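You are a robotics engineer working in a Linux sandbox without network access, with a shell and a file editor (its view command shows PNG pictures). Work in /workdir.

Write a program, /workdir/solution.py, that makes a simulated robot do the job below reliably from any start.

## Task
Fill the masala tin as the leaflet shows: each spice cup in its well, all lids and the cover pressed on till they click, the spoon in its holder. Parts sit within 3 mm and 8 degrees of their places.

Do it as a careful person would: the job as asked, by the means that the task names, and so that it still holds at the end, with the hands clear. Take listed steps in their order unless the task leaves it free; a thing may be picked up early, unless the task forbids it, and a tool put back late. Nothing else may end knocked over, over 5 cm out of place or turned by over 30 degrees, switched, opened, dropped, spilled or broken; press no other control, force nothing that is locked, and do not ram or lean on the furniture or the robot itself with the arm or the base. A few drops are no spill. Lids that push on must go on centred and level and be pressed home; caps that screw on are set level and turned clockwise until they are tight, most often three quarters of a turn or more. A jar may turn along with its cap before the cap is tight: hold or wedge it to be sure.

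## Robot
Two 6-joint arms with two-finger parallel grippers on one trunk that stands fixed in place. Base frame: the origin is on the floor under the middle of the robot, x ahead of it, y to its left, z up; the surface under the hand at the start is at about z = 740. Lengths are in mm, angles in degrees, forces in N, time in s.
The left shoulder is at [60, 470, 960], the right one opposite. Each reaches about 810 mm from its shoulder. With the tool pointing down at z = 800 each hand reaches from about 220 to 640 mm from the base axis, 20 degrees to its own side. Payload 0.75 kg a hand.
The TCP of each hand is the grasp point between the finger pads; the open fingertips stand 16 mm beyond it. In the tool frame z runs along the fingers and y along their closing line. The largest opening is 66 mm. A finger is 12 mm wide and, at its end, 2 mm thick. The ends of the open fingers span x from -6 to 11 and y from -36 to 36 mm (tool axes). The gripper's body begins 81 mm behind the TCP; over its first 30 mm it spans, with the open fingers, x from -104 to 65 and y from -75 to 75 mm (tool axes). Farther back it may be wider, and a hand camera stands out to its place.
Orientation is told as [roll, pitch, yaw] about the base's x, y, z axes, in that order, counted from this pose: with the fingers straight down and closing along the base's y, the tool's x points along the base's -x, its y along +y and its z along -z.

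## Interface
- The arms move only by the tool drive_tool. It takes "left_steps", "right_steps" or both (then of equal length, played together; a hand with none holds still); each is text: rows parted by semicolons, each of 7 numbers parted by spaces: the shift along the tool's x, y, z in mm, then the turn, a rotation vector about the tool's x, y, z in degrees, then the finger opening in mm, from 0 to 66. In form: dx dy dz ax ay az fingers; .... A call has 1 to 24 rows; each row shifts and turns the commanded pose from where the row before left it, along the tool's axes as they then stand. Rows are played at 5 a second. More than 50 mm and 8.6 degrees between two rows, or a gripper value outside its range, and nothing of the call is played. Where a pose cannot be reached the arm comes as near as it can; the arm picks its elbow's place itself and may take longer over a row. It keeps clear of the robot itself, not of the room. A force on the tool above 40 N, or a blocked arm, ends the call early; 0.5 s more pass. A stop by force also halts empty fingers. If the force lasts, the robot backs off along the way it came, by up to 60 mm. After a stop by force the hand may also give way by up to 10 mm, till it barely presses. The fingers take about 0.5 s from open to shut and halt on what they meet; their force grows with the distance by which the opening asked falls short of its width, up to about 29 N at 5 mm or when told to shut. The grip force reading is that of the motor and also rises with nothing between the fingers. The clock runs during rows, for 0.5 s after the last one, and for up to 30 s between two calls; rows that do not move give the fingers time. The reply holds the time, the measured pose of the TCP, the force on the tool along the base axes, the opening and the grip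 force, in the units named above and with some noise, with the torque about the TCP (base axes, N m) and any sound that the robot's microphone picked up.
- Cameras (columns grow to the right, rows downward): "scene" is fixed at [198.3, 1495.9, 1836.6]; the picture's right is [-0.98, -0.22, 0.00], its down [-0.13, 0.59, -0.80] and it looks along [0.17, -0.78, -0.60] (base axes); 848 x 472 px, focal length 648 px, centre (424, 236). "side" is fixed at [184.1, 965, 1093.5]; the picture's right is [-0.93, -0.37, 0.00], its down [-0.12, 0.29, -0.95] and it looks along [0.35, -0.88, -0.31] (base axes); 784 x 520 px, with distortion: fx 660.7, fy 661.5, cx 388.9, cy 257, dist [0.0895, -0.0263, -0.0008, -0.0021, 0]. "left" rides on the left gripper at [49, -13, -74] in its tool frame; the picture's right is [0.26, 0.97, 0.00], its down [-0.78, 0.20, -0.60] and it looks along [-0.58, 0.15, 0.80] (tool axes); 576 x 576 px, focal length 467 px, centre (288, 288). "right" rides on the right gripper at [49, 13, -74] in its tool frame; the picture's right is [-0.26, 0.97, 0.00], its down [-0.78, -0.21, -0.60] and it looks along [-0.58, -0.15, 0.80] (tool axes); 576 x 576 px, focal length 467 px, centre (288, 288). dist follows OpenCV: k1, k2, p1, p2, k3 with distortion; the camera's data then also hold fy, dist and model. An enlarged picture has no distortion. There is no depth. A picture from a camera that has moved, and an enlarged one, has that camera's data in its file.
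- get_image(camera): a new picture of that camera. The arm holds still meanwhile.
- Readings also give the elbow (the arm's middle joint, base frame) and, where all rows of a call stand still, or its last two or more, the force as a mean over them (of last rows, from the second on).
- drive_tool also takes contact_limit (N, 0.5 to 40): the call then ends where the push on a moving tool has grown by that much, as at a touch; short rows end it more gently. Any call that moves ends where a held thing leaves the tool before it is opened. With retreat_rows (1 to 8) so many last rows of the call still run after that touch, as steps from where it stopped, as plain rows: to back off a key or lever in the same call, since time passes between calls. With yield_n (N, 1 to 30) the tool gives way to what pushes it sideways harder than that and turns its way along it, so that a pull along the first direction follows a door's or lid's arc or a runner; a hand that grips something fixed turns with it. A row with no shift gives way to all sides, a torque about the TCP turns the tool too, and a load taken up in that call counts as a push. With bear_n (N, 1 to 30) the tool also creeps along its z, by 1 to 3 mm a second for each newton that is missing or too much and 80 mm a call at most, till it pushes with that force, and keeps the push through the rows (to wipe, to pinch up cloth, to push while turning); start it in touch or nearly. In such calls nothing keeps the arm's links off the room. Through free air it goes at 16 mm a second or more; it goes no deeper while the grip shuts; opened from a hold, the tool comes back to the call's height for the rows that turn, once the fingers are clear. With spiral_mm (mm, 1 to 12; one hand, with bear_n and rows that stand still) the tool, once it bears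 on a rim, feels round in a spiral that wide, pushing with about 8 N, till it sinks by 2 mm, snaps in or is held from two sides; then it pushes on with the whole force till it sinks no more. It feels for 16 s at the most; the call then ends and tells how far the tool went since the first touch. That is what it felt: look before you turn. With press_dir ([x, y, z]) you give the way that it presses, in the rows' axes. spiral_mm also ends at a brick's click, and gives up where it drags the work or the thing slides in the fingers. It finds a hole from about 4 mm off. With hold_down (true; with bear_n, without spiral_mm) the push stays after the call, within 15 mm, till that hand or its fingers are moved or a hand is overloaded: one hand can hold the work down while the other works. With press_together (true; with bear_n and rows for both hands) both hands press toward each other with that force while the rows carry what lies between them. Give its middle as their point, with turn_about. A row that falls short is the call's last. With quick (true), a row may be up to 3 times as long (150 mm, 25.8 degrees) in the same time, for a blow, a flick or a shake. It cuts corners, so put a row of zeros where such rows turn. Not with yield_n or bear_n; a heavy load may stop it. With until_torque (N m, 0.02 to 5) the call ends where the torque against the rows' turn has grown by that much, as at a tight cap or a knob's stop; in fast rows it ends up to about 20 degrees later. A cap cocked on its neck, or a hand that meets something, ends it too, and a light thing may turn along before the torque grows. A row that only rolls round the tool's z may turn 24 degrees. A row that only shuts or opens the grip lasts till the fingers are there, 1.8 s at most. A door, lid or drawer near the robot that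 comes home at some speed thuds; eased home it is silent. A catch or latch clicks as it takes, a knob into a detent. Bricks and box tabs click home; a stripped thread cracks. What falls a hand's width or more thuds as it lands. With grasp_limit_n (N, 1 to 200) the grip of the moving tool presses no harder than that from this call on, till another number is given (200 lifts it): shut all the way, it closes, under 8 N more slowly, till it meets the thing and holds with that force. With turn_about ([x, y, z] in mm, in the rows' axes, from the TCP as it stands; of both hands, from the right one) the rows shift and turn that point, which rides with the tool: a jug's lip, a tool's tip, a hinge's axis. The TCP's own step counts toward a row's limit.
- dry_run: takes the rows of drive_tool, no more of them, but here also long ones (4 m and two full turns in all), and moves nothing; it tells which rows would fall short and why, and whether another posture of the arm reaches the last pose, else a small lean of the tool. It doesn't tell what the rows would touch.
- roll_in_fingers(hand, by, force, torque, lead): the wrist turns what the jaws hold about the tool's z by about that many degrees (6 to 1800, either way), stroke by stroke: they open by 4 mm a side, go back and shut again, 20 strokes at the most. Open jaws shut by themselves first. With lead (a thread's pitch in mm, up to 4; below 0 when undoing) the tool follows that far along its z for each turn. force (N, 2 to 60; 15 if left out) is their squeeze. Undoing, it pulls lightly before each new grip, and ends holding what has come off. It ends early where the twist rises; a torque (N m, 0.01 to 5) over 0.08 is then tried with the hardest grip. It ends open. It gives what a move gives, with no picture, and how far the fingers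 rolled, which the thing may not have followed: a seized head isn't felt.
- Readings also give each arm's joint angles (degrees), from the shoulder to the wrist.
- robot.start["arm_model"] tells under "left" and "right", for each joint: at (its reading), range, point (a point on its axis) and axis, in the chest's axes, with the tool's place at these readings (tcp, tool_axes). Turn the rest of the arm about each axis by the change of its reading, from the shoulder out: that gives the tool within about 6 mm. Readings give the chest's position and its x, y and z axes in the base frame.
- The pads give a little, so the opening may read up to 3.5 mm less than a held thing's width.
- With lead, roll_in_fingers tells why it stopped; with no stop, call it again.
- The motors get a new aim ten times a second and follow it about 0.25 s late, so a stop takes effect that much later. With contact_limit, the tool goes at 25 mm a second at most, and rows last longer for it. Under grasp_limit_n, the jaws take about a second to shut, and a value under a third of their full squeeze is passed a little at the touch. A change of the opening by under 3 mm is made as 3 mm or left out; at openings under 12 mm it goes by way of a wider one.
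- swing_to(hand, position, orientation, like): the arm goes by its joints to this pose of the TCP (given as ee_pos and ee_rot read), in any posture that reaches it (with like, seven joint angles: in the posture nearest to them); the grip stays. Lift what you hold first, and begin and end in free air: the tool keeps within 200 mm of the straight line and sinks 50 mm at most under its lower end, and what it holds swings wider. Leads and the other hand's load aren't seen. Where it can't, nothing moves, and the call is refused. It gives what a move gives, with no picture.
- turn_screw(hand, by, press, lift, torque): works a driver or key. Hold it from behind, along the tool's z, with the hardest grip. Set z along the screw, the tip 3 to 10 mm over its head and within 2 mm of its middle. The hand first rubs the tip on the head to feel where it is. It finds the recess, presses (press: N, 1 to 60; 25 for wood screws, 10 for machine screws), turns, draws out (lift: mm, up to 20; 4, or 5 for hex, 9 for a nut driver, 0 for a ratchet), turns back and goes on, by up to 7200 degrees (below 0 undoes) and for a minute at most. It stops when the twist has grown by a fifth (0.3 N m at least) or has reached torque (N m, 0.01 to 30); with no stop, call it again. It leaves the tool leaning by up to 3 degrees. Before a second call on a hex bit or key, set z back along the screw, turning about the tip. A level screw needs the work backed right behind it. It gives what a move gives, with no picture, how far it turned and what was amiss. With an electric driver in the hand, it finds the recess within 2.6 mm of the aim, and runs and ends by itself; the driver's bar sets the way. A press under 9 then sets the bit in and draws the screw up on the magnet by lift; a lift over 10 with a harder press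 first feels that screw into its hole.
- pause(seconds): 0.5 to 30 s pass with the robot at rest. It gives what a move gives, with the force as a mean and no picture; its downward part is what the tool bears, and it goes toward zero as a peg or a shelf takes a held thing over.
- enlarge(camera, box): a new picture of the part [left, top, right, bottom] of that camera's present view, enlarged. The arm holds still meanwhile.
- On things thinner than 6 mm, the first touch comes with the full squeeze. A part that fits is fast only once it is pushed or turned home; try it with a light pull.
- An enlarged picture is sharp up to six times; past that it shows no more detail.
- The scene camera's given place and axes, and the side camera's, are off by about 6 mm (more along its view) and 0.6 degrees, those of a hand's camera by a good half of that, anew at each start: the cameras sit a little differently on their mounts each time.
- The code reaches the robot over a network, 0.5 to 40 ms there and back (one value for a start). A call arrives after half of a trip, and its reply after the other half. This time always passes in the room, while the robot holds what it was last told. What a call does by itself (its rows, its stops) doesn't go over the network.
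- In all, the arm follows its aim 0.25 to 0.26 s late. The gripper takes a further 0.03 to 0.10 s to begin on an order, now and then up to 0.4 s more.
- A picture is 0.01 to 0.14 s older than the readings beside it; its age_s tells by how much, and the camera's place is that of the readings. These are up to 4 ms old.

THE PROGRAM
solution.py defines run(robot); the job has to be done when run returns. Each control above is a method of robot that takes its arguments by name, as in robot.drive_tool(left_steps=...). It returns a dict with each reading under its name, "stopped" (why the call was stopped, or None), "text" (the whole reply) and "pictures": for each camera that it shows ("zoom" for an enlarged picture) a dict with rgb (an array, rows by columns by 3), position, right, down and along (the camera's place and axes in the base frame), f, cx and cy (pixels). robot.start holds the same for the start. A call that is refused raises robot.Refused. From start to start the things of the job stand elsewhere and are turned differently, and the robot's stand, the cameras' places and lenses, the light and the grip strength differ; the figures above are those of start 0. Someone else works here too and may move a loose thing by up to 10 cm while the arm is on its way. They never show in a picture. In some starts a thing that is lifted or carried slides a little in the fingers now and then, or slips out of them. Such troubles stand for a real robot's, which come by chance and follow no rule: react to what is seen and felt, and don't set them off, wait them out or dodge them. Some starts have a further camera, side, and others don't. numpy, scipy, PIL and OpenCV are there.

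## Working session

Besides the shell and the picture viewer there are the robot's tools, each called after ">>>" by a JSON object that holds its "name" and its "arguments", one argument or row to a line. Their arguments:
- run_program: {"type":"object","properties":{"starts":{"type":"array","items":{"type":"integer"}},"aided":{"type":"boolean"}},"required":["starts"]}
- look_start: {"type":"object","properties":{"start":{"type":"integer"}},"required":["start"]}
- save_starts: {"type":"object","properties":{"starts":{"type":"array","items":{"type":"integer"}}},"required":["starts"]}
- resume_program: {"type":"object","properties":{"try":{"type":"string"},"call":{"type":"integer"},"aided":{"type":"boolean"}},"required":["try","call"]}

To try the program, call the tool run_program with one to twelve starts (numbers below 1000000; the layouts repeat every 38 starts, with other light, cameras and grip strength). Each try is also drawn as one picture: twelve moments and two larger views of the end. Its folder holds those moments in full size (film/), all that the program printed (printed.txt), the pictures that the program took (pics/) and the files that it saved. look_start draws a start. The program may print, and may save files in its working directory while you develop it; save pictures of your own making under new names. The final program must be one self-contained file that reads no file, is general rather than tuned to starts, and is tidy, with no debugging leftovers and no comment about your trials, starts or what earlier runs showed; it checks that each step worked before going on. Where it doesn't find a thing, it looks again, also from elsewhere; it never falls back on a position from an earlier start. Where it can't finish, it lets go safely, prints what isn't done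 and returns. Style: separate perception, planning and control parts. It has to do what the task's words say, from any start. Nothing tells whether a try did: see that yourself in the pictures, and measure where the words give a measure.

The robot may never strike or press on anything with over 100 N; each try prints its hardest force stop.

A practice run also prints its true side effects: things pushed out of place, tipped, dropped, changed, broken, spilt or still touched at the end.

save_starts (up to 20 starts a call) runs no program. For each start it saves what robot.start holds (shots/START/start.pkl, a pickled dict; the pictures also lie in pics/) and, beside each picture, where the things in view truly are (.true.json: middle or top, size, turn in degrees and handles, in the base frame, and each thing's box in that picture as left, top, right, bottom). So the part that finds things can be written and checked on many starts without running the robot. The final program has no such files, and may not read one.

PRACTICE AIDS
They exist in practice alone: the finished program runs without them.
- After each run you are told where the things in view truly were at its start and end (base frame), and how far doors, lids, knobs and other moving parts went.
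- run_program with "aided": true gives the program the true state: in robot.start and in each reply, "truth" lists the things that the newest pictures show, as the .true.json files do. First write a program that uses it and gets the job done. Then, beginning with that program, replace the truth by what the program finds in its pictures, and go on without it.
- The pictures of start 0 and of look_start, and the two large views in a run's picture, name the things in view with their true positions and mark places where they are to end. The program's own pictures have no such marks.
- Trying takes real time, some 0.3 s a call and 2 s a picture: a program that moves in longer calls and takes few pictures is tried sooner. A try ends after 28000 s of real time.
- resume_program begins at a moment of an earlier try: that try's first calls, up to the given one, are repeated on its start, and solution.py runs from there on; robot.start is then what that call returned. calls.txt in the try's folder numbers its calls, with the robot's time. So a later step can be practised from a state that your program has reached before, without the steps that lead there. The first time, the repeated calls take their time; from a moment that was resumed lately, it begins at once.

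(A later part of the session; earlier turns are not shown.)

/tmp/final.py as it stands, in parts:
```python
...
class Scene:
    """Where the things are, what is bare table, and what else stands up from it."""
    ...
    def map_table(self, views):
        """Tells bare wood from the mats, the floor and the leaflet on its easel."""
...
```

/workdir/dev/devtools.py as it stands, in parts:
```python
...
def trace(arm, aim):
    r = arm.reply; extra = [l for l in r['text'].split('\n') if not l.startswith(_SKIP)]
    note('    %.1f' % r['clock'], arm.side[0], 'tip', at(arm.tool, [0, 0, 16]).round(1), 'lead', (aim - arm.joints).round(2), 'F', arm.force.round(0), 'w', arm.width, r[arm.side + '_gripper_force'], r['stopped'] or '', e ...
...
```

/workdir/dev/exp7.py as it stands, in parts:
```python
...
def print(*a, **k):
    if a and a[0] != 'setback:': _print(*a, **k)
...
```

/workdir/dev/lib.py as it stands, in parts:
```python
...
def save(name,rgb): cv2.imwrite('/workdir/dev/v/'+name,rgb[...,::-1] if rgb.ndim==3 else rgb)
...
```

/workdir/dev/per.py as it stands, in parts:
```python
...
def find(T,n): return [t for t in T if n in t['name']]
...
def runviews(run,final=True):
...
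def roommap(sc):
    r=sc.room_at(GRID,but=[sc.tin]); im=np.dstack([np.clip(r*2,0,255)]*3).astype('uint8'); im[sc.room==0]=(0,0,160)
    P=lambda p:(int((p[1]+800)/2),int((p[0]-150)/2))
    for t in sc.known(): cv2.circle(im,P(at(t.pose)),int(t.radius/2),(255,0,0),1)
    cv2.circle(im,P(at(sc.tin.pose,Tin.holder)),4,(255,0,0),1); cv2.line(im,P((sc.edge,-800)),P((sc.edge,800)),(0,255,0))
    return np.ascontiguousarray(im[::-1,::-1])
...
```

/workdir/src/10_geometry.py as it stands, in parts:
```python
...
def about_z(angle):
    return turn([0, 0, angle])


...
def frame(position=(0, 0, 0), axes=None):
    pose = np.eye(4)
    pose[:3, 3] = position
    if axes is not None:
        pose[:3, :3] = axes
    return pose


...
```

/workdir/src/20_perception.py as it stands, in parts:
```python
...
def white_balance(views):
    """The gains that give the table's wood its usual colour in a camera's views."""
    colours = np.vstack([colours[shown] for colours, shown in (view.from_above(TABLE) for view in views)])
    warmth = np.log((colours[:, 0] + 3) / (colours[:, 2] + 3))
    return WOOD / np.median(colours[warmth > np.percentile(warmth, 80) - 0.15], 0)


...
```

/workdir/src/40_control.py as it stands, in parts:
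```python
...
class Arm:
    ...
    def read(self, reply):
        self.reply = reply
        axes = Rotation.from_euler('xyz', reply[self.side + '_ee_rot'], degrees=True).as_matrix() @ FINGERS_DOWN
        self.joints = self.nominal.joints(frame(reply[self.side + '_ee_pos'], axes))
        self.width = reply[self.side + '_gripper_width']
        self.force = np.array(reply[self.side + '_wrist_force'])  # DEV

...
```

>>> {"name": "run_program", "arguments": {
  "starts": [139,140,147,149,150,151,171,172,173,174,177,156],
  "aided": true
}}

```text
start 139: the program ran to its end; ended at 820 s after 607 calls; force stops 0; side effects: none; picture: runs/030_start139/film.png
truly, at the start (base frame, mm): round spice tin middle [590.0, -47.0, 772.0], turned 89.0 degrees; cardamom cup middle [526.0, 262.0, 766.0], turned -96.0 degrees; turmeric cup middle [408.0, 142.0, 766.0], turned 123.0 degrees; chilli cup middle [597.0, 350.0, 766.0], turned -90.0 degrees; rock salt cup middle [478.0, 357.0, 766.0], turned -169.0 degrees; mustard seed cup middle [514.0, 119.0, 763.0], turned -82.0 degrees; rose petal cup middle [398.0, 382.0, 766.0], turned -100.0 degrees; cumin cup middle [495.0, 450.0, 758.0], turned 43.0 degrees; brass spice spoon middle [681.0, 180.0, 787.0], turned -90.0 degrees; clear cup lid middle [597.0, 265.0, 759.0], turned 90.0 degrees; clear cup lid middle [597.0, 180.0, 759.0], turned 90.0 degrees; clear cup lid middle [726.0, 365.0, 758.0], turned 74.0 degrees; clear cup lid middle [693.0, 282.0, 759.0], turned -107.0 degrees; clear cup lid middle [436.0, -242.0, 759.0], turned -29.0 degrees; clear cup lid middle [413.0, -398.0, 759.0], turned 157.0 degrees; clear cup lid middle [431.0, -482.0, 755.0], turned -49.0 degrees
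truly, at the end (base frame, mm): round spice tin middle [448.0, 0.0, 772.0], turned 87.0 degrees; cardamom cup middle [448.0, -13.0, 762.0], turned -100.0 degrees; turmeric cup middle [420.0, 42.0, 762.0], turned 72.0 degrees; chilli cup middle [386.0, -10.0, 762.0], turned 142.0 degrees; rock salt cup middle [414.0, -64.0, 762.0], turned -173.0 degrees; mustard seed cup middle [475.0, -68.0, 762.0], turned -33.0 degrees; rose petal cup middle [510.0, -16.0, 762.0], turned 116.0 degrees; cumin cup middle [481.0, 38.0, 762.0], turned -166.0 degrees; brass spice spoon middle [453.0, 103.0, 787.0], turned 88.0 degrees; clear cup lid middle [420.0, 42.0, 785.0], turned 102.0 degrees; clear cup lid middle [448.0, -13.0, 785.0], turned 74.0 degrees; clear cup lid middle [481.0, 38.0, 785.0], turned 105.0 degrees; clear cup lid middle [510.0, -16.0, 785.0], turned -132.0 degrees; clear cup lid middle [386.0, -10.0, 785.0], turned -33.0 degrees; clear cup lid middle [414.0, -64.0, 785.0], turned -156.0 degrees; clear cup lid middle [475.0, -68.0, 785.0], turned 142.0 degrees
setback: the spoon is not home
setback: the spoon is not home
The tin is filled and closed.

start 140: the program ran to its end; ended at 693 s after 516 calls; force stops 0; side effects: none; picture: runs/030_start140/film.png
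truly, at the start (base frame, mm): round spice tin middle [480.0, -8.0, 772.0], turned 11.0 degrees; cardamom cup middle [383.0, 256.0, 766.0], turned 179.0 degrees; turmeric cup middle [282.0, 182.0, 764.0], turned 20.0 degrees; chilli cup middle [497.0, 350.0, 766.0], turned -90.0 degrees; rock salt cup middle [493.0, 259.0, 766.0], turned -172.0 degrees; mustard seed cup middle [413.0, 180.0, 766.0], turned -90.0 degrees; rose petal cup middle [423.0, 445.0, 758.0], turned 137.0 degrees; cumin cup middle [413.0, 350.0, 766.0], turned -90.0 degrees; brass spice spoon middle [581.0, 180.0, 787.0], turned -90.0 degrees; clear cup lid middle [330.0, 457.0, 751.0], turned 31.0 degrees; clear cup lid middle [497.0, 180.0, 759.0], turned 90.0 degrees; clear cup lid middle [596.0, 374.0, 759.0], turned -127.0 degrees; clear cup lid middle [608.0, 250.0, 759.0], turned -110.0 degrees; clear cup lid middle [437.0, -199.0, 759.0], turned -17.0 degrees; clear cup lid middle [332.0, -307.0, 759.0], turned -39.0 degrees; clear cup lid middle [335.0, -434.0, 759.0], turned 167.0 degrees
truly, at the end (base frame, mm): round spice tin middle [359.0, 28.0, 772.0], turned 13.0 degrees; cardamom cup middle [346.0, 24.0, 762.0], turned 157.0 degrees; turmeric cup middle [391.0, 67.0, 762.0], turned -134.0 degrees; chilli cup middle [332.0, 84.0, 762.0], turned 175.0 degrees; rock salt cup middle [288.0, 42.0, 762.0], turned 53.0 degrees; mustard seed cup middle [301.0, -16.0, 762.0], turned -141.0 degrees; rose petal cup middle [360.0, -36.0, 762.0], turned -35.0 degrees; cumin cup middle [406.0, 7.0, 762.0], turned 157.0 degrees; brass spice spoon middle [460.0, 51.0, 787.0], turned 14.0 degrees; clear cup lid middle [391.0, 67.0, 785.0], turned -99.0 degrees; clear cup lid middle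 [332.0, 84.0, 785.0], turned -1.0 degrees; clear cup lid middle [346.0, 24.0, 785.0], turned 143.0 degrees; clear cup lid middle [301.0, -16.0, 785.0], turned -25.0 degrees; clear cup lid middle [360.0, -36.0, 785.0], turned -2.0 degrees; clear cup lid middle [288.0, 42.0, 785.0], turned -81.0 degrees; clear cup lid middle [406.0, 7.0, 785.0], turned -27.0 degrees
The tin is filled and closed.

start 147: the program ran to its end; ended at 705 s after 521 calls; force stops 0; side effects: none; picture: runs/030_start147/film.png
truly, at the start (base frame, mm): round spice tin middle [505.0, 10.0, 772.0], turned -85.0 degrees; cardamom cup middle [339.0, 350.0, 766.0], turned 90.0 degrees; turmeric cup middle [312.0, 199.0, 766.0], turned -3.0 degrees; chilli cup middle [587.0, 502.0, 758.0], turned -42.0 degrees; rock salt cup middle [491.0, 306.0, 766.0], turned 67.0 degrees; mustard seed cup middle [413.0, 230.0, 766.0], turned -90.0 degrees; rose petal cup middle [430.0, 500.0, 758.0], turned 124.0 degrees; cumin cup middle [413.0, 400.0, 766.0], turned -90.0 degrees; brass spice spoon middle [581.0, 230.0, 787.0], turned -90.0 degrees; clear cup lid middle [312.0, 488.0, 751.0], turned -82.0 degrees; clear cup lid middle [511.0, 180.0, 758.0], turned -5.0 degrees; clear cup lid middle [549.0, 390.0, 759.0], turned -107.0 degrees; clear cup lid middle [581.0, 315.0, 759.0], turned 90.0 degrees; clear cup lid middle [309.0, -155.0, 757.0], turned 40.0 degrees; clear cup lid middle [306.0, -252.0, 759.0], turned -66.0 degrees; clear cup lid middle [341.0, -408.0, 759.0], turned 11.0 degrees
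truly, at the end (base frame, mm): round spice tin middle [353.0, 13.0, 772.0], turned -85.0 degrees; cardamom cup middle [352.0, 26.0, 762.0], turned 114.0 degrees; turmeric cup middle [387.0, -25.0, 762.0], turned 89.0 degrees; chilli cup middle [413.0, 31.0, 762.0], turned -146.0 degrees; rock salt cup middle [378.0, 81.0, 762.0], turned -71.0 degrees; mustard seed cup middle [317.0, 75.0, 762.0], turned 152.0 degrees; rose petal cup middle [290.0, 20.0, 762.0], turned 58.0 degrees; cumin cup middle [325.0, -30.0, 762.0], turned -53.0 degrees; brass spice spoon middle [362.0, -90.0, 787.0], turned -86.0 degrees; clear cup lid middle [413.0, 31.0, 785.0], turned 129.0 degrees; clear cup lid middle [378.0, 81.0, 785.0], turned -29.0 degrees; clear cup lid middle [352.0, 26.0, 785.0], turned -108.0 degrees; clear cup lid middle [317.0, 75.0, 785.0], turned 93.0 degrees; clear cup lid middle [325.0, -30.0, 785.0], turned 7.0 degrees; clear cup lid middle [290.0, 20.0, 785.0], turned -106.0 degrees; clear cup lid middle [387.0, -25.0, 785.0], turned 130.0 degrees
setback: the lid is no longer under the hand
The tin is filled and closed.

start 149: the program ran to its end; ended at 862 s after 579 calls; force stops 0; side effects: none; picture: runs/030_start149/film.png
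truly, at the start (base frame, mm): round spice tin middle [496.0, 3.0, 772.0], turned -97.0 degrees; cardamom cup middle [420.0, 285.0, 766.0], turned -91.0 degrees; turmeric cup middle [280.0, 230.0, 764.0], turned -44.0 degrees; chilli cup middle [389.0, 500.0, 758.0], turned -15.0 degrees; rock salt cup middle [297.0, 454.0, 764.0], turned -118.0 degrees; mustard seed cup middle [403.0, 195.0, 766.0], turned -93.0 degrees; rose petal cup middle [490.0, 497.0, 758.0], turned -84.0 degrees; cumin cup middle [414.0, 368.0, 766.0], turned -65.0 degrees; brass spice spoon middle [581.0, 230.0, 787.0], turned -90.0 degrees; clear cup lid middle [497.0, 315.0, 759.0], turned 90.0 degrees; clear cup lid middle [509.0, 178.0, 757.0], turned -154.0 degrees; clear cup lid middle [658.0, 421.0, 751.0], turned 115.0 degrees; clear cup lid middle [723.0, 282.0, 751.0], turned 101.0 degrees; clear cup lid middle [399.0, -192.0, 759.0], turned 139.0 degrees; clear cup lid middle [343.0, -285.0, 759.0], turned 172.0 degrees; clear cup lid middle [317.0, -424.0, 755.0], turned 169.0 degrees
truly, at the end (base frame, mm): round spice tin middle [347.0, 13.0, 772.0], turned -96.0 degrees; cardamom cup middle [349.0, 26.0, 762.0], turned -86.0 degrees; turmeric cup middle [375.0, -30.0, 762.0], turned 48.0 degrees; chilli cup middle [410.0, 19.0, 762.0], turned -154.0 degrees; rock salt cup middle [384.0, 77.0, 762.0], turned 77.0 degrees; mustard seed cup middle [323.0, 83.0, 762.0], turned 138.0 degrees; rose petal cup middle [288.0, 32.0, 762.0], turned 102.0 degrees; cumin cup middle [313.0, -23.0, 762.0], turned -76.0 degrees; brass spice spoon middle [337.0, -89.0, 787.0], turned -96.0 degrees; clear cup lid middle [288.0, 32.0, 785.0], turned 74.0 degrees; clear cup lid middle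 [323.0, 83.0, 785.0], turned 74.0 degrees; clear cup lid middle [349.0, 26.0, 785.0], turned 20.0 degrees; clear cup lid middle [384.0, 77.0, 785.0], turned -171.0 degrees; clear cup lid middle [313.0, -23.0, 785.0], turned 135.0 degrees; clear cup lid middle [375.0, -30.0, 785.0], turned 124.0 degrees; clear cup lid middle [410.0, 19.0, 785.0], turned 47.0 degrees
setback: the left arm was stopped: stopped in row 6 (left hand): the held thing left the tool; the commanded pose is now the measured one
The tin is filled and closed.

start 150: the program ran to its end; ended at 686 s after 502 calls; force stops 0; side effects: none; picture: runs/030_start150/film.png
truly, at the start (base frame, mm): round spice tin middle [484.0, 10.0, 772.0], turned -89.0 degrees; cardamom cup middle [422.0, 442.0, 766.0], turned -81.0 degrees; turmeric cup middle [329.0, 230.0, 766.0], turned -90.0 degrees; chilli cup middle [326.0, 504.0, 758.0], turned -82.0 degrees; rock salt cup middle [597.0, 466.0, 762.0], turned -73.0 degrees; mustard seed cup middle [410.0, 219.0, 766.0], turned 102.0 degrees; rose petal cup middle [329.0, 315.0, 766.0], turned -90.0 degrees; cumin cup middle [505.0, 432.0, 766.0], turned -11.0 degrees; brass spice spoon middle [581.0, 230.0, 787.0], turned -90.0 degrees; clear cup lid middle [497.0, 315.0, 759.0], turned 90.0 degrees; clear cup lid middle [527.0, 180.0, 758.0], turned -13.0 degrees; clear cup lid middle [633.0, 369.0, 756.0], turned -25.0 degrees; clear cup lid middle [693.0, 258.0, 751.0], turned 7.0 degrees; clear cup lid middle [457.0, -150.0, 759.0], turned -179.0 degrees; clear cup lid middle [329.0, -275.0, 759.0], turned 90.0 degrees; clear cup lid middle [287.0, -422.0, 755.0], turned 44.0 degrees
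truly, at the end (base frame, mm): round spice tin middle [350.0, 14.0, 772.0], turned -89.0 degrees; cardamom cup middle [349.0, 27.0, 762.0], turned -133.0 degrees; turmeric cup middle [381.0, -25.0, 762.0], turned 5.0 degrees; chilli cup middle [411.0, 28.0, 762.0], turned 94.0 degrees; rock salt cup middle [379.0, 81.0, 762.0], turned 91.0 degrees; mustard seed cup middle [316.0, 80.0, 762.0], turned -60.0 degrees; rose petal cup middle [288.0, 26.0, 762.0], turned -65.0 degrees; cumin cup middle [320.0, -26.0, 762.0], turned 11.0 degrees; brass spice spoon middle [352.0, -89.0, 787.0], turned -90.0 degrees; clear cup lid middle [316.0, 80.0, 785.0], turned 47.0 degrees; clear cup lid middle [349.0, 27.0, 785.0], turned -5.0 degrees; clear cup lid middle [379.0, 81.0, 785.0], turned -3.0 degrees; clear cup lid middle [411.0, 28.0, 785.0], turned 65.0 degrees; clear cup lid middle [320.0, -26.0, 785.0], turned 179.0 degrees; clear cup lid middle [288.0, 26.0, 785.0], turned 58.0 degrees; clear cup lid middle [381.0, -25.0, 785.0], turned 149.0 degrees
The tin is filled and closed.

start 151: the program ran to its end; ended at 687 s after 502 calls; force stops 0; side effects: none; picture: runs/030_start151/film.png
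truly, at the start (base frame, mm): round spice tin middle [445.0, 4.0, 772.0], turned -172.0 degrees; cardamom cup middle [362.0, 501.0, 758.0], turned -54.0 degrees; turmeric cup middle [298.0, 173.0, 763.0], turned -114.0 degrees; chilli cup middle [497.0, 400.0, 766.0], turned -90.0 degrees; rock salt cup middle [395.0, 409.0, 766.0], turned 3.0 degrees; mustard seed cup middle [388.0, 177.0, 764.0], turned 53.0 degrees; rose petal cup middle [528.0, 498.0, 758.0], turned 12.0 degrees; cumin cup middle [367.0, 314.0, 766.0], turned -59.0 degrees; brass spice spoon middle [581.0, 230.0, 787.0], turned -90.0 degrees; clear cup lid middle [497.0, 315.0, 759.0], turned 90.0 degrees; clear cup lid middle [497.0, 230.0, 759.0], turned 90.0 degrees; clear cup lid middle [581.0, 400.0, 759.0], turned 90.0 degrees; clear cup lid middle [678.0, 341.0, 751.0], turned -9.0 degrees; clear cup lid middle [349.0, -171.0, 759.0], turned 99.0 degrees; clear cup lid middle [316.0, -318.0, 759.0], turned -33.0 degrees; clear cup lid middle [317.0, -430.0, 757.0], turned 26.0 degrees
truly, at the end (base frame, mm): round spice tin middle [336.0, 20.0, 772.0], turned -172.0 degrees; cardamom cup middle [349.0, 23.0, 762.0], turned -57.0 degrees; turmeric cup middle [300.0, -16.0, 762.0], turned -163.0 degrees; chilli cup middle [357.0, -40.0, 762.0], turned 76.0 degrees; rock salt cup middle [407.0, -1.0, 762.0], turned 158.0 degrees; mustard seed cup middle [397.0, 59.0, 762.0], turned 11.0 degrees; rose petal cup middle [341.0, 83.0, 762.0], turned -52.0 degrees; cumin cup middle [292.0, 44.0, 762.0], turned -73.0 degrees; brass spice spoon middle [234.0, 6.0, 787.0], turned -172.0 degrees; clear cup lid middle [397.0, 59.0, 785.0], turned 30.0 degrees; clear cup lid middle [341.0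, 83.0, 785.0], turned -18.0 degrees; clear cup lid middle [349.0, 23.0, 785.0], turned 86.0 degrees; clear cup lid middle [407.0, -1.0, 785.0], turned -57.0 degrees; clear cup lid middle [300.0, -16.0, 785.0], turned 87.0 degrees; clear cup lid middle [357.0, -40.0, 785.0], turned 38.0 degrees; clear cup lid middle [292.0, 44.0, 785.0], turned 59.0 degrees
setback: the spoon is not home
The tin is filled and closed.

start 171: the program ran to its end; ended at 670 s after 499 calls; force stops 0; side effects: none; picture: runs/030_start171/film.png
truly, at the start (base frame, mm): round spice tin middle [463.0, 22.0, 772.0], turned -161.0 degrees; cardamom cup middle [413.0, 315.0, 766.0], turned -90.0 degrees; turmeric cup middle [297.0, 215.0, 766.0], turned 107.0 degrees; chilli cup middle [363.0, 409.0, 766.0], turned -89.0 degrees; rock salt cup middle [305.0, 491.0, 758.0], turned 25.0 degrees; mustard seed cup middle [413.0, 230.0, 766.0], turned -90.0 degrees; rose petal cup middle [329.0, 325.0, 766.0], turned -19.0 degrees; cumin cup middle [398.0, 501.0, 758.0], turned 31.0 degrees; brass spice spoon middle [581.0, 230.0, 787.0], turned -90.0 degrees; clear cup lid middle [497.0, 315.0, 759.0], turned 90.0 degrees; clear cup lid middle [497.0, 230.0, 759.0], turned 90.0 degrees; clear cup lid middle [699.0, 375.0, 751.0], turned 137.0 degrees; clear cup lid middle [581.0, 315.0, 759.0], turned 90.0 degrees; clear cup lid middle [328.0, -162.0, 759.0], turned -65.0 degrees; clear cup lid middle [331.0, -277.0, 759.0], turned 91.0 degrees; clear cup lid middle [287.0, -401.0, 757.0], turned 67.0 degrees
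truly, at the end (base frame, mm): round spice tin middle [335.0, 22.0, 772.0], turned -161.0 degrees; cardamom cup middle [347.0, 26.0, 762.0], turned -124.0 degrees; turmeric cup middle [307.0, -20.0, 762.0], turned 89.0 degrees; chilli cup middle [367.0, -33.0, 762.0], turned 28.0 degrees; rock salt cup middle [408.0, 13.0, 762.0], turned 149.0 degrees; mustard seed cup middle [389.0, 71.0, 762.0], turned -56.0 degrees; rose petal cup middle [329.0, 84.0, 762.0], turned -66.0 degrees; cumin cup middle [288.0, 38.0, 762.0], turned -38.0 degrees; brass spice spoon middle [238.0, -11.0, 787.0], turned -162.0 degrees; clear cup lid middle [329.0, 84.0, 785.0], turned 34.0 degrees; clear cup lid middle [347.0, 26.0, 785.0], turned 86.0 degrees; clear cup lid middle [408.0, 13.0, 785.0], turned 107.0 degrees; clear cup lid middle [389.0, 71.0, 785.0], turned 34.0 degrees; clear cup lid middle [307.0, -20.0, 785.0], turned -67.0 degrees; clear cup lid middle [367.0, -33.0, 785.0], turned 166.0 degrees; clear cup lid middle [288.0, 38.0, 785.0], turned 22.0 degrees
The tin is filled and closed.

start 172: the program ran to its end; ended at 691 s after 520 calls; force stops 0; side effects: none; picture: runs/030_start172/film.png
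truly, at the start (base frame, mm): round spice tin middle [515.0, -6.0, 772.0], turned -7.0 degrees; cardamom cup middle [463.0, 265.0, 766.0], turned -90.0 degrees; turmeric cup middle [379.0, 180.0, 766.0], turned -90.0 degrees; chilli cup middle [637.0, 451.0, 758.0], turned -101.0 degrees; rock salt cup middle [379.0, 350.0, 766.0], turned -90.0 degrees; mustard seed cup middle [463.0, 180.0, 766.0], turned -90.0 degrees; rose petal cup middle [379.0, 265.0, 766.0], turned -90.0 degrees; cumin cup middle [505.0, 342.0, 766.0], turned -1.0 degrees; brass spice spoon middle [631.0, 180.0, 787.0], turned -90.0 degrees; clear cup lid middle [381.0, 439.0, 751.0], turned -173.0 degrees; clear cup lid middle [547.0, 180.0, 759.0], turned 90.0 degrees; clear cup lid middle [656.0, 350.0, 759.0], turned -178.0 degrees; clear cup lid middle [631.0, 265.0, 759.0], turned 90.0 degrees; clear cup lid middle [404.0, -191.0, 758.0], turned -152.0 degrees; clear cup lid middle [379.0, -325.0, 759.0], turned 90.0 degrees; clear cup lid middle [336.0, -413.0, 758.0], turned -90.0 degrees
truly, at the end (base frame, mm): round spice tin middle [409.0, 23.0, 772.0], turned -6.0 degrees; cardamom cup middle [396.0, 24.0, 762.0], turned -82.0 degrees; turmeric cup middle [452.0, 50.0, 762.0], turned -171.0 degrees; chilli cup middle [403.0, 85.0, 762.0], turned 83.0 degrees; rock salt cup middle [346.0, 61.0, 762.0], turned -141.0 degrees; mustard seed cup middle [339.0, 1.0, 762.0], turned -159.0 degrees; rose petal cup middle [390.0, -37.0, 762.0], turned 19.0 degrees; cumin cup middle [446.0, -11.0, 762.0], turned 86.0 degrees; brass spice spoon middle [511.0, 11.0, 787.0], turned 0.0 degrees; clear cup lid middle [339.0, 1.0, 785.0], turned -169.0 degrees; clear cup lid middle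 [346.0, 61.0, 785.0], turned 23.0 degrees; clear cup lid middle [396.0, 24.0, 785.0], turned 106.0 degrees; clear cup lid middle [403.0, 85.0, 785.0], turned 25.0 degrees; clear cup lid middle [390.0, -37.0, 785.0], turned -153.0 degrees; clear cup lid middle [446.0, -11.0, 785.0], turned -179.0 degrees; clear cup lid middle [452.0, 50.0, 785.0], turned 86.0 degrees
The tin is filled and closed.

start 173: the program ran to its end; ended at 724 s after 520 calls; force stops 0; side effects: none; picture: runs/030_start173/film.png
truly, at the start (base frame, mm): round spice tin middle [521.0, -118.0, 772.0], turned 5.0 degrees; cardamom cup middle [484.0, 330.0, 766.0], turned -137.0 degrees; turmeric cup middle [282.0, 71.0, 763.0], turned -29.0 degrees; chilli cup middle [589.0, 397.0, 758.0], turned 107.0 degrees; rock salt cup middle [321.0, 383.0, 758.0], turned 112.0 degrees; mustard seed cup middle [384.0, 113.0, 766.0], turned 19.0 degrees; rose petal cup middle [352.0, 193.0, 766.0], turned 84.0 degrees; cumin cup middle [324.0, 291.0, 766.0], turned 111.0 degrees; brass spice spoon middle [581.0, 130.0, 787.0], turned -90.0 degrees; clear cup lid middle [497.0, 215.0, 759.0], turned 90.0 degrees; clear cup lid middle [497.0, 130.0, 759.0], turned 90.0 degrees; clear cup lid middle [581.0, 300.0, 759.0], turned 90.0 degrees; clear cup lid middle [672.0, 219.0, 751.0], turned 123.0 degrees; clear cup lid middle [320.0, -255.0, 759.0], turned 128.0 degrees; clear cup lid middle [283.0, -369.0, 757.0], turned 17.0 degrees; clear cup lid middle [313.0, -512.0, 757.0], turned 35.0 degrees
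truly, at the end (base frame, mm): round spice tin middle [363.0, -29.0, 772.0], turned 0.0 degrees; cardamom cup middle [350.0, -29.0, 762.0], turned 165.0 degrees; turmeric cup middle [403.0, 1.0, 762.0], turned -157.0 degrees; chilli cup middle [350.0, 32.0, 762.0], turned 24.0 degrees; rock salt cup middle [296.0, 2.0, 762.0], turned 71.0 degrees; mustard seed cup middle [297.0, -60.0, 762.0], turned -20.0 degrees; rose petal cup middle [350.0, -90.0, 762.0], turned -85.0 degrees; cumin cup middle [403.0, -60.0, 762.0], turned -139.0 degrees; brass spice spoon middle [466.0, -29.0, 787.0], turned 1.0 degrees; clear cup lid middle [297.0, -60.0, 785.0], turned 112.0 degrees; clear cup lid middle [296.0, 2.0, 785.0], turned 26.0 degrees; clear cup lid middle [350.0, 32.0, 785.0], turned 8.0 degrees; clear cup lid middle [350.0, -29.0, 785.0], turned 69.0 degrees; clear cup lid middle [350.0, -90.0, 785.0], turned 46.0 degrees; clear cup lid middle [403.0, 1.0, 785.0], turned -162.0 degrees; clear cup lid middle [403.0, -60.0, 785.0], turned 117.0 degrees
The tin is filled and closed.

start 174: the program ran to its end; ended at 700 s after 513 calls; force stops 0; side effects: none; picture: runs/030_start174/film.png
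truly, at the start (base frame, mm): round spice tin middle [433.0, 16.0, 772.0], turned 93.0 degrees; cardamom cup middle [513.0, 496.0, 758.0], turned -128.0 degrees; turmeric cup middle [295.0, 217.0, 766.0], turned -103.0 degrees; chilli cup middle [497.0, 400.0, 766.0], turned -90.0 degrees; rock salt cup middle [303.0, 465.0, 762.0], turned 164.0 degrees; mustard seed cup middle [401.0, 186.0, 766.0], turned 11.0 degrees; rose petal cup middle [318.0, 363.0, 766.0], turned 165.0 degrees; cumin cup middle [399.0, 432.0, 766.0], turned -22.0 degrees; brass spice spoon middle [581.0, 230.0, 787.0], turned -90.0 degrees; clear cup lid middle [438.0, 310.0, 759.0], turned -94.0 degrees; clear cup lid middle [497.0, 230.0, 759.0], turned 90.0 degrees; clear cup lid middle [604.0, 423.0, 759.0], turned 152.0 degrees; clear cup lid middle [726.0, 291.0, 751.0], turned -9.0 degrees; clear cup lid middle [298.0, -149.0, 759.0], turned 88.0 degrees; clear cup lid middle [285.0, -257.0, 758.0], turned -47.0 degrees; clear cup lid middle [344.0, -429.0, 752.0], turned -47.0 degrees
truly, at the end (base frame, mm): round spice tin middle [347.0, 33.0, 772.0], turned 92.0 degrees; cardamom cup middle [349.0, 20.0, 762.0], turned 119.0 degrees; turmeric cup middle [315.0, 71.0, 762.0], turned -170.0 degrees; chilli cup middle [286.0, 18.0, 762.0], turned -153.0 degrees; rock salt cup middle [320.0, -34.0, 762.0], turned 177.0 degrees; mustard seed cup middle [380.0, -32.0, 762.0], turned 136.0 degrees; rose petal cup middle [410.0, 22.0, 762.0], turned 20.0 degrees; cumin cup middle [377.0, 74.0, 762.0], turned -173.0 degrees; brass spice spoon middle [343.0, 137.0, 787.0], turned 93.0 degrees; clear cup lid middle [286.0, 18.0, 785.0], turned -94.0 degrees; clear cup lid middle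 [377.0, 74.0, 785.0], turned 42.0 degrees; clear cup lid middle [315.0, 71.0, 785.0], turned 103.0 degrees; clear cup lid middle [410.0, 22.0, 785.0], turned 38.0 degrees; clear cup lid middle [320.0, -34.0, 785.0], turned -14.0 degrees; clear cup lid middle [349.0, 20.0, 785.0], turned -112.0 degrees; clear cup lid middle [380.0, -32.0, 785.0], turned 83.0 degrees
The tin is filled and closed.

start 177: the program ran to its end; ended at 1031 s after 379 calls; force stops 0; side effects: none; picture: runs/030_start177/film.png
truly, at the start (base frame, mm): round spice tin middle [590.0, -47.0, 772.0], turned 89.0 degrees; cardamom cup middle [526.0, 262.0, 766.0], turned -96.0 degrees; turmeric cup middle [408.0, 142.0, 766.0], turned 123.0 degrees; chilli cup middle [597.0, 350.0, 766.0], turned -90.0 degrees; rock salt cup middle [478.0, 357.0, 766.0], turned -169.0 degrees; mustard seed cup middle [514.0, 119.0, 763.0], turned -82.0 degrees; rose petal cup middle [398.0, 382.0, 766.0], turned -100.0 degrees; cumin cup middle [495.0, 450.0, 758.0], turned 43.0 degrees; brass spice spoon middle [681.0, 180.0, 787.0], turned -90.0 degrees; clear cup lid middle [597.0, 265.0, 759.0], turned 90.0 degrees; clear cup lid middle [597.0, 180.0, 759.0], turned 90.0 degrees; clear cup lid middle [726.0, 365.0, 758.0], turned 74.0 degrees; clear cup lid middle [693.0, 282.0, 759.0], turned -107.0 degrees; clear cup lid middle [436.0, -242.0, 759.0], turned -29.0 degrees; clear cup lid middle [413.0, -398.0, 759.0], turned 157.0 degrees; clear cup lid middle [431.0, -482.0, 755.0], turned -49.0 degrees
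truly, at the end (base frame, mm): round spice tin middle [640.0, -106.0, 772.0], turned 88.0 degrees; cardamom cup middle [502.0, 567.0, 758.0], turned -79.0 degrees; turmeric cup middle [408.0, 142.0, 766.0], turned 123.0 degrees; chilli cup middle [597.0, 350.0, 766.0], turned -90.0 degrees; rock salt cup middle [478.0, 357.0, 766.0], turned -169.0 degrees; mustard seed cup middle [514.0, 119.0, 763.0], turned -82.0 degrees; rose petal cup middle [398.0, 382.0, 766.0], turned -100.0 degrees; cumin cup middle [495.0, 450.0, 758.0], turned 43.0 degrees; brass spice spoon middle [681.0, 180.0, 787.0], turned -90.0 degrees; clear cup lid middle [597.0, 265.0, 759.0], turned 90.0 degrees; clear cup lid middle [597.0, 180.0, 759.0], turned 90.0 degrees; clear cup lid middle [726.0, 365.0, 758.0], turned 74.0 degrees; clear cup lid middle [693.0, 282.0, 759.0], turned -107.0 degrees; clear cup lid middle [436.0, -242.0, 759.0], turned -29.0 degrees; clear cup lid middle [413.0, -398.0, 759.0], turned 157.0 degrees; clear cup lid middle [431.0, -482.0, 755.0], turned -49.0 degrees
setback: the cardamom cup needs another grip
setback: the cardamom cup needs another grip
setback: the cardamom cup needs another grip
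setback: the cardamom cup needs another grip
setback: the cardamom cup needs another grip
setback: the cardamom cup needs another grip
setback: the cardamom cup needs another grip
setback: the cardamom cup needs another grip
setback: the cardamom cup needs another grip
Giving up: the cardamom cup needs another grip
Not done: cardamom cup, rock salt cup, chilli cup, turmeric cup, cumin cup, rose petal cup, mustard cup, lid, lid, lid, lid, lid, lid, lid, cover, spoon

start 156: the program ran to its end; ended at 798 s after 544 calls; force stops 0; side effects: none; picture: runs/030_start156/film.png
truly, at the start (base frame, mm): round spice tin middle [572.0, 44.0, 772.0], turned -88.0 degrees; cardamom cup middle [513.0, 365.0, 766.0], turned -90.0 degrees; turmeric cup middle [429.0, 238.0, 766.0], turned -91.0 degrees; chilli cup middle [524.0, 548.0, 758.0], turned 153.0 degrees; rock salt cup middle [437.0, 502.0, 765.0], turned 107.0 degrees; mustard seed cup middle [513.0, 280.0, 766.0], turned -90.0 degrees; rose petal cup middle [429.0, 365.0, 766.0], turned -90.0 degrees; cumin cup middle [658.0, 550.0, 758.0], turned 9.0 degrees; brass spice spoon middle [681.0, 280.0, 787.0], turned -90.0 degrees; clear cup lid middle [525.0, 442.0, 759.0], turned 10.0 degrees; clear cup lid middle [605.0, 263.0, 759.0], turned 89.0 degrees; clear cup lid middle [630.0, 448.0, 759.0], turned -91.0 degrees; clear cup lid middle [657.0, 365.0, 759.0], turned 60.0 degrees; clear cup lid middle [445.0, -152.0, 759.0], turned 74.0 degrees; clear cup lid middle [431.0, -234.0, 759.0], turned 93.0 degrees; clear cup lid middle [401.0, -316.0, 759.0], turned 121.0 degrees
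truly, at the end (base frame, mm): round spice tin middle [448.0, 30.0, 772.0], turned -83.0 degrees; cardamom cup middle [447.0, 43.0, 762.0], turned -160.0 degrees; turmeric cup middle [484.0, -6.0, 762.0], turned 107.0 degrees; chilli cup middle [508.0, 50.0, 762.0], turned 40.0 degrees; rock salt cup middle [471.0, 100.0, 762.0], turned -90.0 degrees; mustard seed cup middle [411.0, 92.0, 762.0], turned -159.0 degrees; rose petal cup middle [386.0, 37.0, 762.0], turned -136.0 degrees; cumin cup middle [422.0, -12.0, 762.0], turned -93.0 degrees; brass spice spoon middle [461.0, -72.0, 787.0], turned -83.0 degrees; clear cup lid middle [508.0, 50.0, 785.0], turned -84.0 degrees; clear cup lid middle [411.0, 92.0, 785.0], turned 64.0 degrees; clear cup lid middle [471.0, 100.0, 785.0], turned -107.0 degrees; clear cup lid middle [447.0, 43.0, 785.0], turned -6.0 degrees; clear cup lid middle [386.0, 37.0, 785.0], turned -3.0 degrees; clear cup lid middle [422.0, -12.0, 785.0], turned 19.0 degrees; clear cup lid middle [484.0, -6.0, 785.0], turned -101.0 degrees
setback: the cardamom cup is no longer under the hand
setback: the left arm was stopped: stopped in row 6 (left hand): the held thing left the tool; the commanded pose is now the measured one
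The tin is filled and closed.
```

```bash
cd /workdir; python - <<'EOF'
import re
t=open('/workdir/runs/030_start177/trace.txt').read(); s=t[t.index('find cover'):t.index('SETBACK')]
print('\n'.join(re.sub(' +',' ',l)[:150] for l in s.split('\n') if 'calibration' not in l)[:5500])
EOF
```

```text
find cover 8 [ 596. -344. 761.]
 find spoon 2 [682. 189. 812.]
tin place [ 646.11 -109.51 740. ] [ 666. -104. 740.] 357.08213178631 375.5537620373307 834.0120896272111 710.7826520275801
 102.1 r tip [ 625.3 -128.5 895.9] lead [ 5.68 -3.29 2.21 -18.34 -2.24 -90.78] F [15. 9. 1.] w 66.0 0.1 
 105.6 r tip [ 625.8 -122. 909.3] lead [ 0.16 -2.13 -0.16 -0.32 -0.23 -0.27] F [14. 10. -0.] w 66.0 0.2 
 view 16 r look_at<calibrate<survey<persist
 tin 0.7 0.83 [ 646.06 -111.61 739.81] 88.3 0.4
 108.2 r tip [ 595.3 -123.6 901.2] lead [ 0.15 -2.38 0.27 -0.49 -0.11 0.42] F [ 8. 9. -2.] w 66.0 0.0 
 view 17 r look_at<calibrate<survey<persist
 tin 0.7 0.83 [ 647.58 -110.3 740.83] 88.1 0.2
 113.5 r tip [ 571.7 -169.9 929. ] lead [-0.15 -1.4 0.41 0.17 -0.5 0.29] F [-4. -1. -0.] w 66.0 0.1 
 view 18 r look_at<calibrate<survey<persist
 tin 0.66 0.93 [ 648.17 -110.53 740.4 ] 88.0 0.2
 117.5 r tip [ 613.2 -133.3 906.5] lead [-0.17 -0.54 -0.31 0.22 -0.16 0.43] F [2. 1. 1.] w 66.0 0.1 
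 view 19 r look_at<calibrate<survey<persist
 tin 0.7 0.83 [ 646.57 -111.22 739.81] 88.3 0.1
 120.8 r tip [ 624.1 -121.4 911. ] lead [ 0.13 -2.26 -0.17 -0.19 -0.23 0.24] F [13. 7. -1.] w 66.0 0.1 
 view 20 r look_at<calibrate<survey<persist
 tin 0.69 0.86 [ 645.8 -111.31 739.64] 88.1 0.3
 126.5 r tip [ 291.9 -393.4 1061. ] lead [-0.23 -1.08 0.03 -0.03 0.42 -0.25] F [5. 2. 2.] w 66.0 0.1 
 132.0 l tip [ 578.3 34.9 1004.8] lead [ 5.04 10. -13.04 -2.91 -7.43 -23.07] F [-8. 9. -3.] w 66.0 0.0 
 133.5 l tip [576.3 -43.1 988.8] lead [ 0.21 0.22 -2.29 0.04 0.66 -0.51] F [-8. 10. -2.] w 66.0 0.1 
 view 21 l look_at<calibrate<survey<persist
 tin 0.69 0.97 [ 648.89 -109.13 740.49] 88.3 0.1
 holder 88.27688990482662
 136.7 l tip [528.6 -30.6 965. ] lead [ 0.21 -1.94 -0.85 -0.24 0.51 -0.2 ] F [ 8. -14. -1.] w 66.0 0.1 
 view 22 l look_at<calibrate<survey<persist
 tin 0.68 1.0 [ 647.4 -108.82 740.16] 88.2 0.1
 142.0 l tip [532.4 17.2 943.2] lead [-0.08 -0.78 -0.81 0.16 -0.06 0.45] F [-10. 8. -3.] w 66.0 0.0 
 view 23 l look_at<calibrate<survey<persist
 tin 0.67 1.0 [ 646.79 -109.34 739.18] 88.2 0.1
 147.1 l tip [583.7 -15.7 976.3] lead [-0.15 -1.77 -0.72 0.27 -0.11 0.15] F [11. -8. 1.] w 66.0 0.0 
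 view 24 l look_at<calibrate<survey<persist
 tin 0.68 1.0 [ 647.9 -109.64 740.62] 88.2 0.2
 149.6 l tip [596.5 -53.2 942.2] lead [ 0.2 -0.42 -1.01 -0.43 -0.09 0.55] F [-10. 10. -2.] w 66.0 0.0 
 view 25 l look_at<calibrate<survey<persist
 tin 0.69 0.95 [ 648.12 -109.38 740.16] 88.2 0.0
===== cardamom cup 0
tin place [ 647.99 -109.4 740. ] [ 666. -104. 740.] 359.3522477728587 375.9517090215056 834.2192464328638 711.3317784506993
 154.1 l tip [545.9 259.3 851.8] lead [-0.05 -1.97 -0.16 -0.08 -0.01 0.06] F [ 7. -4. -3.] w 66.0 0.1 
 view 26 l look_at<inspect<fetch<try_to_install
 locate cardamom cup (np.float64(0.82), array([528.26, 271.42, 784.49]), np.float64(0.5))
pick cardamom cup left 9.01 [ 23.76 42.63 77.63 0.91 59.32 143.49] lean 0 (-5, 6) False at [528.26 271.42 784.49] 0
 156.5 l tip [529. 272.8 841.8] lead [ 0.14 -0.36 -0.34 0.01 0.19 -0.04] F [-3. 1. 2.] w 66.0 0.1 
 158.0 l tip [526.2 272.8 793.2] lead [-0.11 -0.44 -0.04 0.13 -0.16 -0.21] F [ 1. -1. 3.] w 66.0 0.0 
 view 27 l grip<fetch<try_to_install<persist
 before grip 0.85 1.0 [ 0.94 -0.22 -0.73] 0.1
 159.0 l tip [528.3 273.1 793.6] lead [-0.03 -1.2 -0.36 -0.14 -0.12 -0.1 ] F [ 2. -0. -0.] w 66.0 0.0 
 160.6 l tip [526.3 272.9 771.1] lead [-0.17 -0.6 0.03 0.08 -0.51 0.13] F [-3. 1. 3.] w 66.0 0.1 
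 161.5 l tip [528. 273.6 772.6] lead [-0.02 -1.31 -0.78 -0.21 0.15 0.16] F [-2. 1. -2.] w 66.0 0.0 
 162.4 l tip [528. 273.4 773.4] lead [-0.09 -1.29 -0.27 0. -0.26 0.16] F [ 1. -1. 1.] w 53.4 10.4 
 163.1 l tip [528. 273.4 773.5] lead [-0.09 -1.28 -0.27 0. -0.27 0.16] F [ 2. -1. 0.] w 53.4 12.5 
 164.9 l tip [528.7 273. 799.1] lead [-0.12 -2.13 -0.67 0.07 0.29 0.08] F [ 2. -2. -5.] w 53.4 13.1 
 166.0 l tip [529.4 272.7 825.5] lead [-0.06 -2.22 -0.4 -0.05 -0.15 0.1 ] F [ 3. -1. -5.] w 53.4 12.6 
 view 28 l check_load<lift<fetch<try_to_install
 in hand 0.8 0.8 0.84 [2.5 0. 5. ] [ 2.22 -0.03 5.1 ] [-0.16 0.25 0. ]
place cardamom cup [inf] [-180]
lay [501.92 576.01 778.13] 0
 169.4 l tip [500.9 578.7 865.6] lead [-0.08 -2.04 0.3 -0.02 -0.4 0.05] F [ 9. 1. -3.] w 53.4 12.2 
 view 29 l check_load<lay_aside<set_down<fetch
 in hand 0.77 0.77 0.84 [ 2.22 -0.03 5.1 ] [ 2.25 -0.05 5.06] [ 0.04 0.08 -0. ]
 172.8 l tip [498.5 578.2 766.7] lead [ 0.14 -0.14 -0.27 0.08 -0.24 -0.04] F [-1. -1. 4.] w 53.4 12.7 
 173.8 l tip [498.8 578.1 766.3] lead [-0. -1.24 -0.16 -0.05 -0. 0.14] F [ 6. 2. -1.] w 58.1 0.1 
 174.5 l tip [498.7 578. 766.3] lead [-0.01 -1.22 -0.19 -0.05 0.01 0.13] F [ 5. 2. -1.] w 58.1 0.0 
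 176.0 l tip [498.7 578. 796.9] lead [-0.01 -1.95 -0.41 0.01 -0.12 0.17] F [ 1. -1. -4.] w 58.1 0.1 
```

View /workdir/runs/030_start177/film.png

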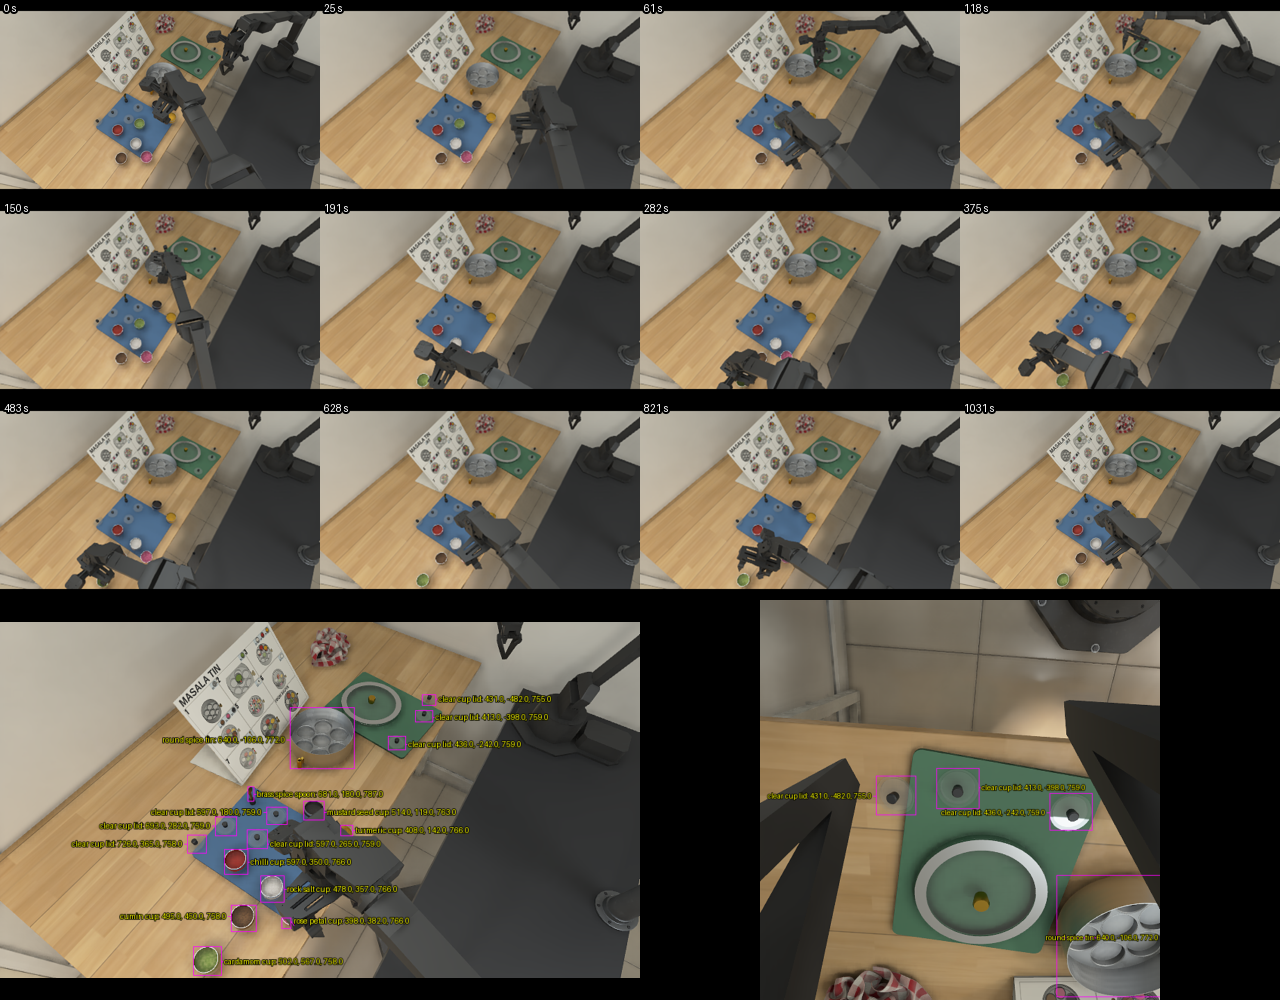

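```bash
cd /workdir/dev; cat > t.py <<'EOF'
from per import *
import per
per.note=lambda *a:None
V=runviews('030_start177'); S=[V[i] for i in range(10)]
g={s:white_balance([v for v in S if v.model.side==s]) for s in ('left','right')}
for v in S: v.model.camera_gains=g[v.model.side]
print([(i,find(V.rec[i]['truth'],'round')[0]['centre']) for i in range(8,14)])
sc=Scene(); [sc.find(gr,S) for gr in [[sc.tin]]+sc.groups]
sc.tin.pose=frame([646,-110,740],about_z(88)); sc.map_table(S)
save('z.png',roommap(sc))
EOF
python t.py; cd ..; grep -B3 -A3 "view 1[0-2] " runs/030_start177/trace.txt | cut -c1-140 | head -30; python - <<'EOF'
import re
for r in (139,151,172):
    t=open('/workdir/runs/030_start%d/trace.txt'%r).read(); s=t[t.index('===== spoon'):]; print(r)
    print('\n'.join(re.sub(' +',' ',l)[:130] for l in s.split('\n') if re.match('pick|place|confirm|SETB|  sunk|  locate|  lowered',l)))
EOF
```

```text
[(8, [590.0, -47.0, 772.0]), (9, [590.0, -47.0, 772.0]), (10, [590.0, -47.0, 772.0]), (11, [590.0, -47.0, 772.0]), (12, [590.0, -47.0, 772.0]), (13, [590.0, -47.0, 772.0])]
calibration [ 2.   0.5  1.8  0.1 -0.   0.  -0.1  0.  -0.2 -0.6  1.5 -0.3 -3.2  2.9  4.5 -0.  -0.1 -0.2 -2.  -0.5  0.8  0.  -0.1  0.2  0.3 -0
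calibration [ 1.9  0.4  1.8  0.1 -0.   0.1 -0.2  0.  -0.2 -0.6  1.5 -0.  -3.2  2.9  4.5 -0.  -0.1 -0.2 -1.9 -0.4  2.3 -0.1  0.4  0.1  0.3 -0
    36.2 l tip [554. -14. 899.] lead [-0.01 -0.31 -1.03 -0.39 -0.08  0.07] F [-8. 10.  0.] w 66.0 0.1  
  view 10 l look_at<calibrate<survey<persist
  tin 0.69 0.81 [592.07 -54.69 742.66] 29.6 0.6
  holder 89.61124751664372
calibration [ 1.9  0.   1.4  0.1 -0.1  0.1 -0.2  0.5 -0.4 -0.8  1.1 -0.3 -3.3  3.1  4.4  0.1 -0.2 -0.2 -1.9 -0.   2.4 -0.1  0.5  0.1  0.2 -0
    41.7 l tip [499.4  12.5 927.5] lead [-0.07 -0.73 -0.47 -0.06 -0.18  0.19] F [-9. 10. -2.] w 66.0 0.0  
  view 11 l look_at<calibrate<survey<persist
  tin 0.68 0.94 [594.67 -54.73 742.3 ] 89.2 0.1
calibration [ 1.7 -0.   1.1 -0.1  0.1  0.1 -0.2  0.7 -0.7 -1.   1.1 -0.4 -3.1  3.   4.4  0.1 -0.2 -0.2 -1.7  0.1  2.4 -0.1  0.5  0.1  0.2 -0
    46.3 l tip [560.8 -22.8 895. ] lead [-0.04 -0.64 -0.43  0.39 -0.49  0.32] F [-5.  4. -0.] w 66.0 0.1  
  view 12 l look_at<calibrate<survey<persist
  tin 0.68 0.85 [593.91 -55.39 738.46] 89.0 0.1
calibration [ 1.9 -0.1  2.8  0.3 -0.   0.1 -0.3  0.3 -0.2 -0.7  0.7 -0.4 -3.1  3.   4.3  0.2 -0.2 -0.2 -1.9  0.1  2.4 -0.1  0.5  0.1  0.2 -0
    50.8 l tip [ 281.6  407.3 1059.4] lead [-0.01 -1.   -0.17 -0.05  0.29 -0.09] F [ 5. -1.  2.] w 66.0 0.1  
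139
 locate spoon (np.float64(0.65), array([684.76, 189.19, 810.41]), np.float64(0.9))
pick spoon left 8.41 [ 29.7 58.76 45.97 -19.66 46.72 -140.97] lean 32 (0, 3) True at [684.76 189.19 810.41] 1
place spoon [8.04] [50]
 lowered [-0.66 -0.15 -0.15] [-7.3 4.6 1.8]
 sunk [0.38 0.56 3.85] 0.3
 locate spoon (np.float64(0.69), array([458.44, 110.06, 812.17]), np.float64(0.5))
confirm spoon [1.41 1.61 0.33] 0.7 49.8
SETBACK the spoon is not home
 locate spoon (np.float64(0.77), array([459.33, 111.2 , 812.62]), np.float64(1.7))
confirm spoon [ 1.51 -0.42 0.53] 1.7 129.8
pick spoon left 1.24 [ 42.82 47.12 62.01 1.15 71.63 -27.85] lean 0 (0.7, 8) True at [459.33 111.2 812.62] 2
place spoon [0.27] [0]
 lowered [-0.3 -0.11 -0.46] [-1.9 1.8 1.9]
 sunk [-0.12 0.3 3.54] 0.1
 locate spoon (np.float64(0.75), array([458.22, 109.94, 810.9 ]), np.float64(0.6))
confirm spoon [-0. 0.51 -0.19] 0.6 179.6
SETBACK the spoon is not home
 locate spoon (np.float64(0.74), array([458.33, 109.95, 811.2 ]), np.float64(0.7))
confirm spoon [-0.04 0.55 0.23] 0.7 179.8
pick spoon left 0.42 [ 41.47 42.78 70.76 4.64 62.47 127.89] lean 4 (0.7, 8) True at [458.33 109.95 811.2 ] 1
place spoon [0.31] [0]
 lowered [-0.15 -0.08 1.35] [ 0.9 -0.8 1.8]
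 sunk [-0.07 0.16 5.35] 0.3
 locate spoon (np.float64(0.58), array([458.55, 110.46, 812.34]), np.float64(0.2))
confirm spoon [ 1.51 -0.12 0.28] 0.5 2.4
151
 locate spoon (np.float64(0.65), array([579.69, 227.2 , 808.6 ]), np.float64(0.4))
pick spoon left 0.18 [ 24.66 53.31 51.27 1.77 72.71 -71.24] lean -4 (0.7, 8) True at [579.69 227.2 808.6 ] 0
place spoon [0.14] [0]
 lowered [-1.27 0.02 0.2 ] [0.3 0.2 3.1]
 sunk [ 1.26 -0.2 4.19] 0.4
 locate spoon None
 locate spoon (np.float64(0.63), array([232.84, 7.15, 810.01]), np.float64(0.9))
confirm spoon [ 0.33 -2.01 -2.2 ] 1.0 179.1
SETBACK the spoon is not home
 locate spoon (np.float64(0.74), array([232.38, 4.71, 811.08]), np.float64(1.0))
confirm spoon [ 1. 0.5 -1.67] 1.1 1.9
 locate spoon (np.float64(0.73), array([232.88, 5.47, 812.52]), np.float64(0.2))
confirm spoon [ 0.15 -0.26 0.15] 0.2 1.3
172
 locate spoon (np.float64(0.66), array([626.78, 178.21, 810.32]), np.float64(0.6))
pick spoon left 0.81 [ 20.28 58.43 44.97 25.28 61.04 -65.06] lean -28 (0.7, 8) True at [626.78 178.21 810.32] 1
place spoon [0.37] [0]
 lowered [-0.08 -1.21 1.62] [-1. -0.1 5. ]
 sunk [-1. -1.12 5.16] 2.2
 locate spoon (np.float64(0.59), array([505.98, 10.17, 813.17]), np.float64(0.2))
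confirm spoon [-0.86 -1.44 0.36] 0.2 5.6
```

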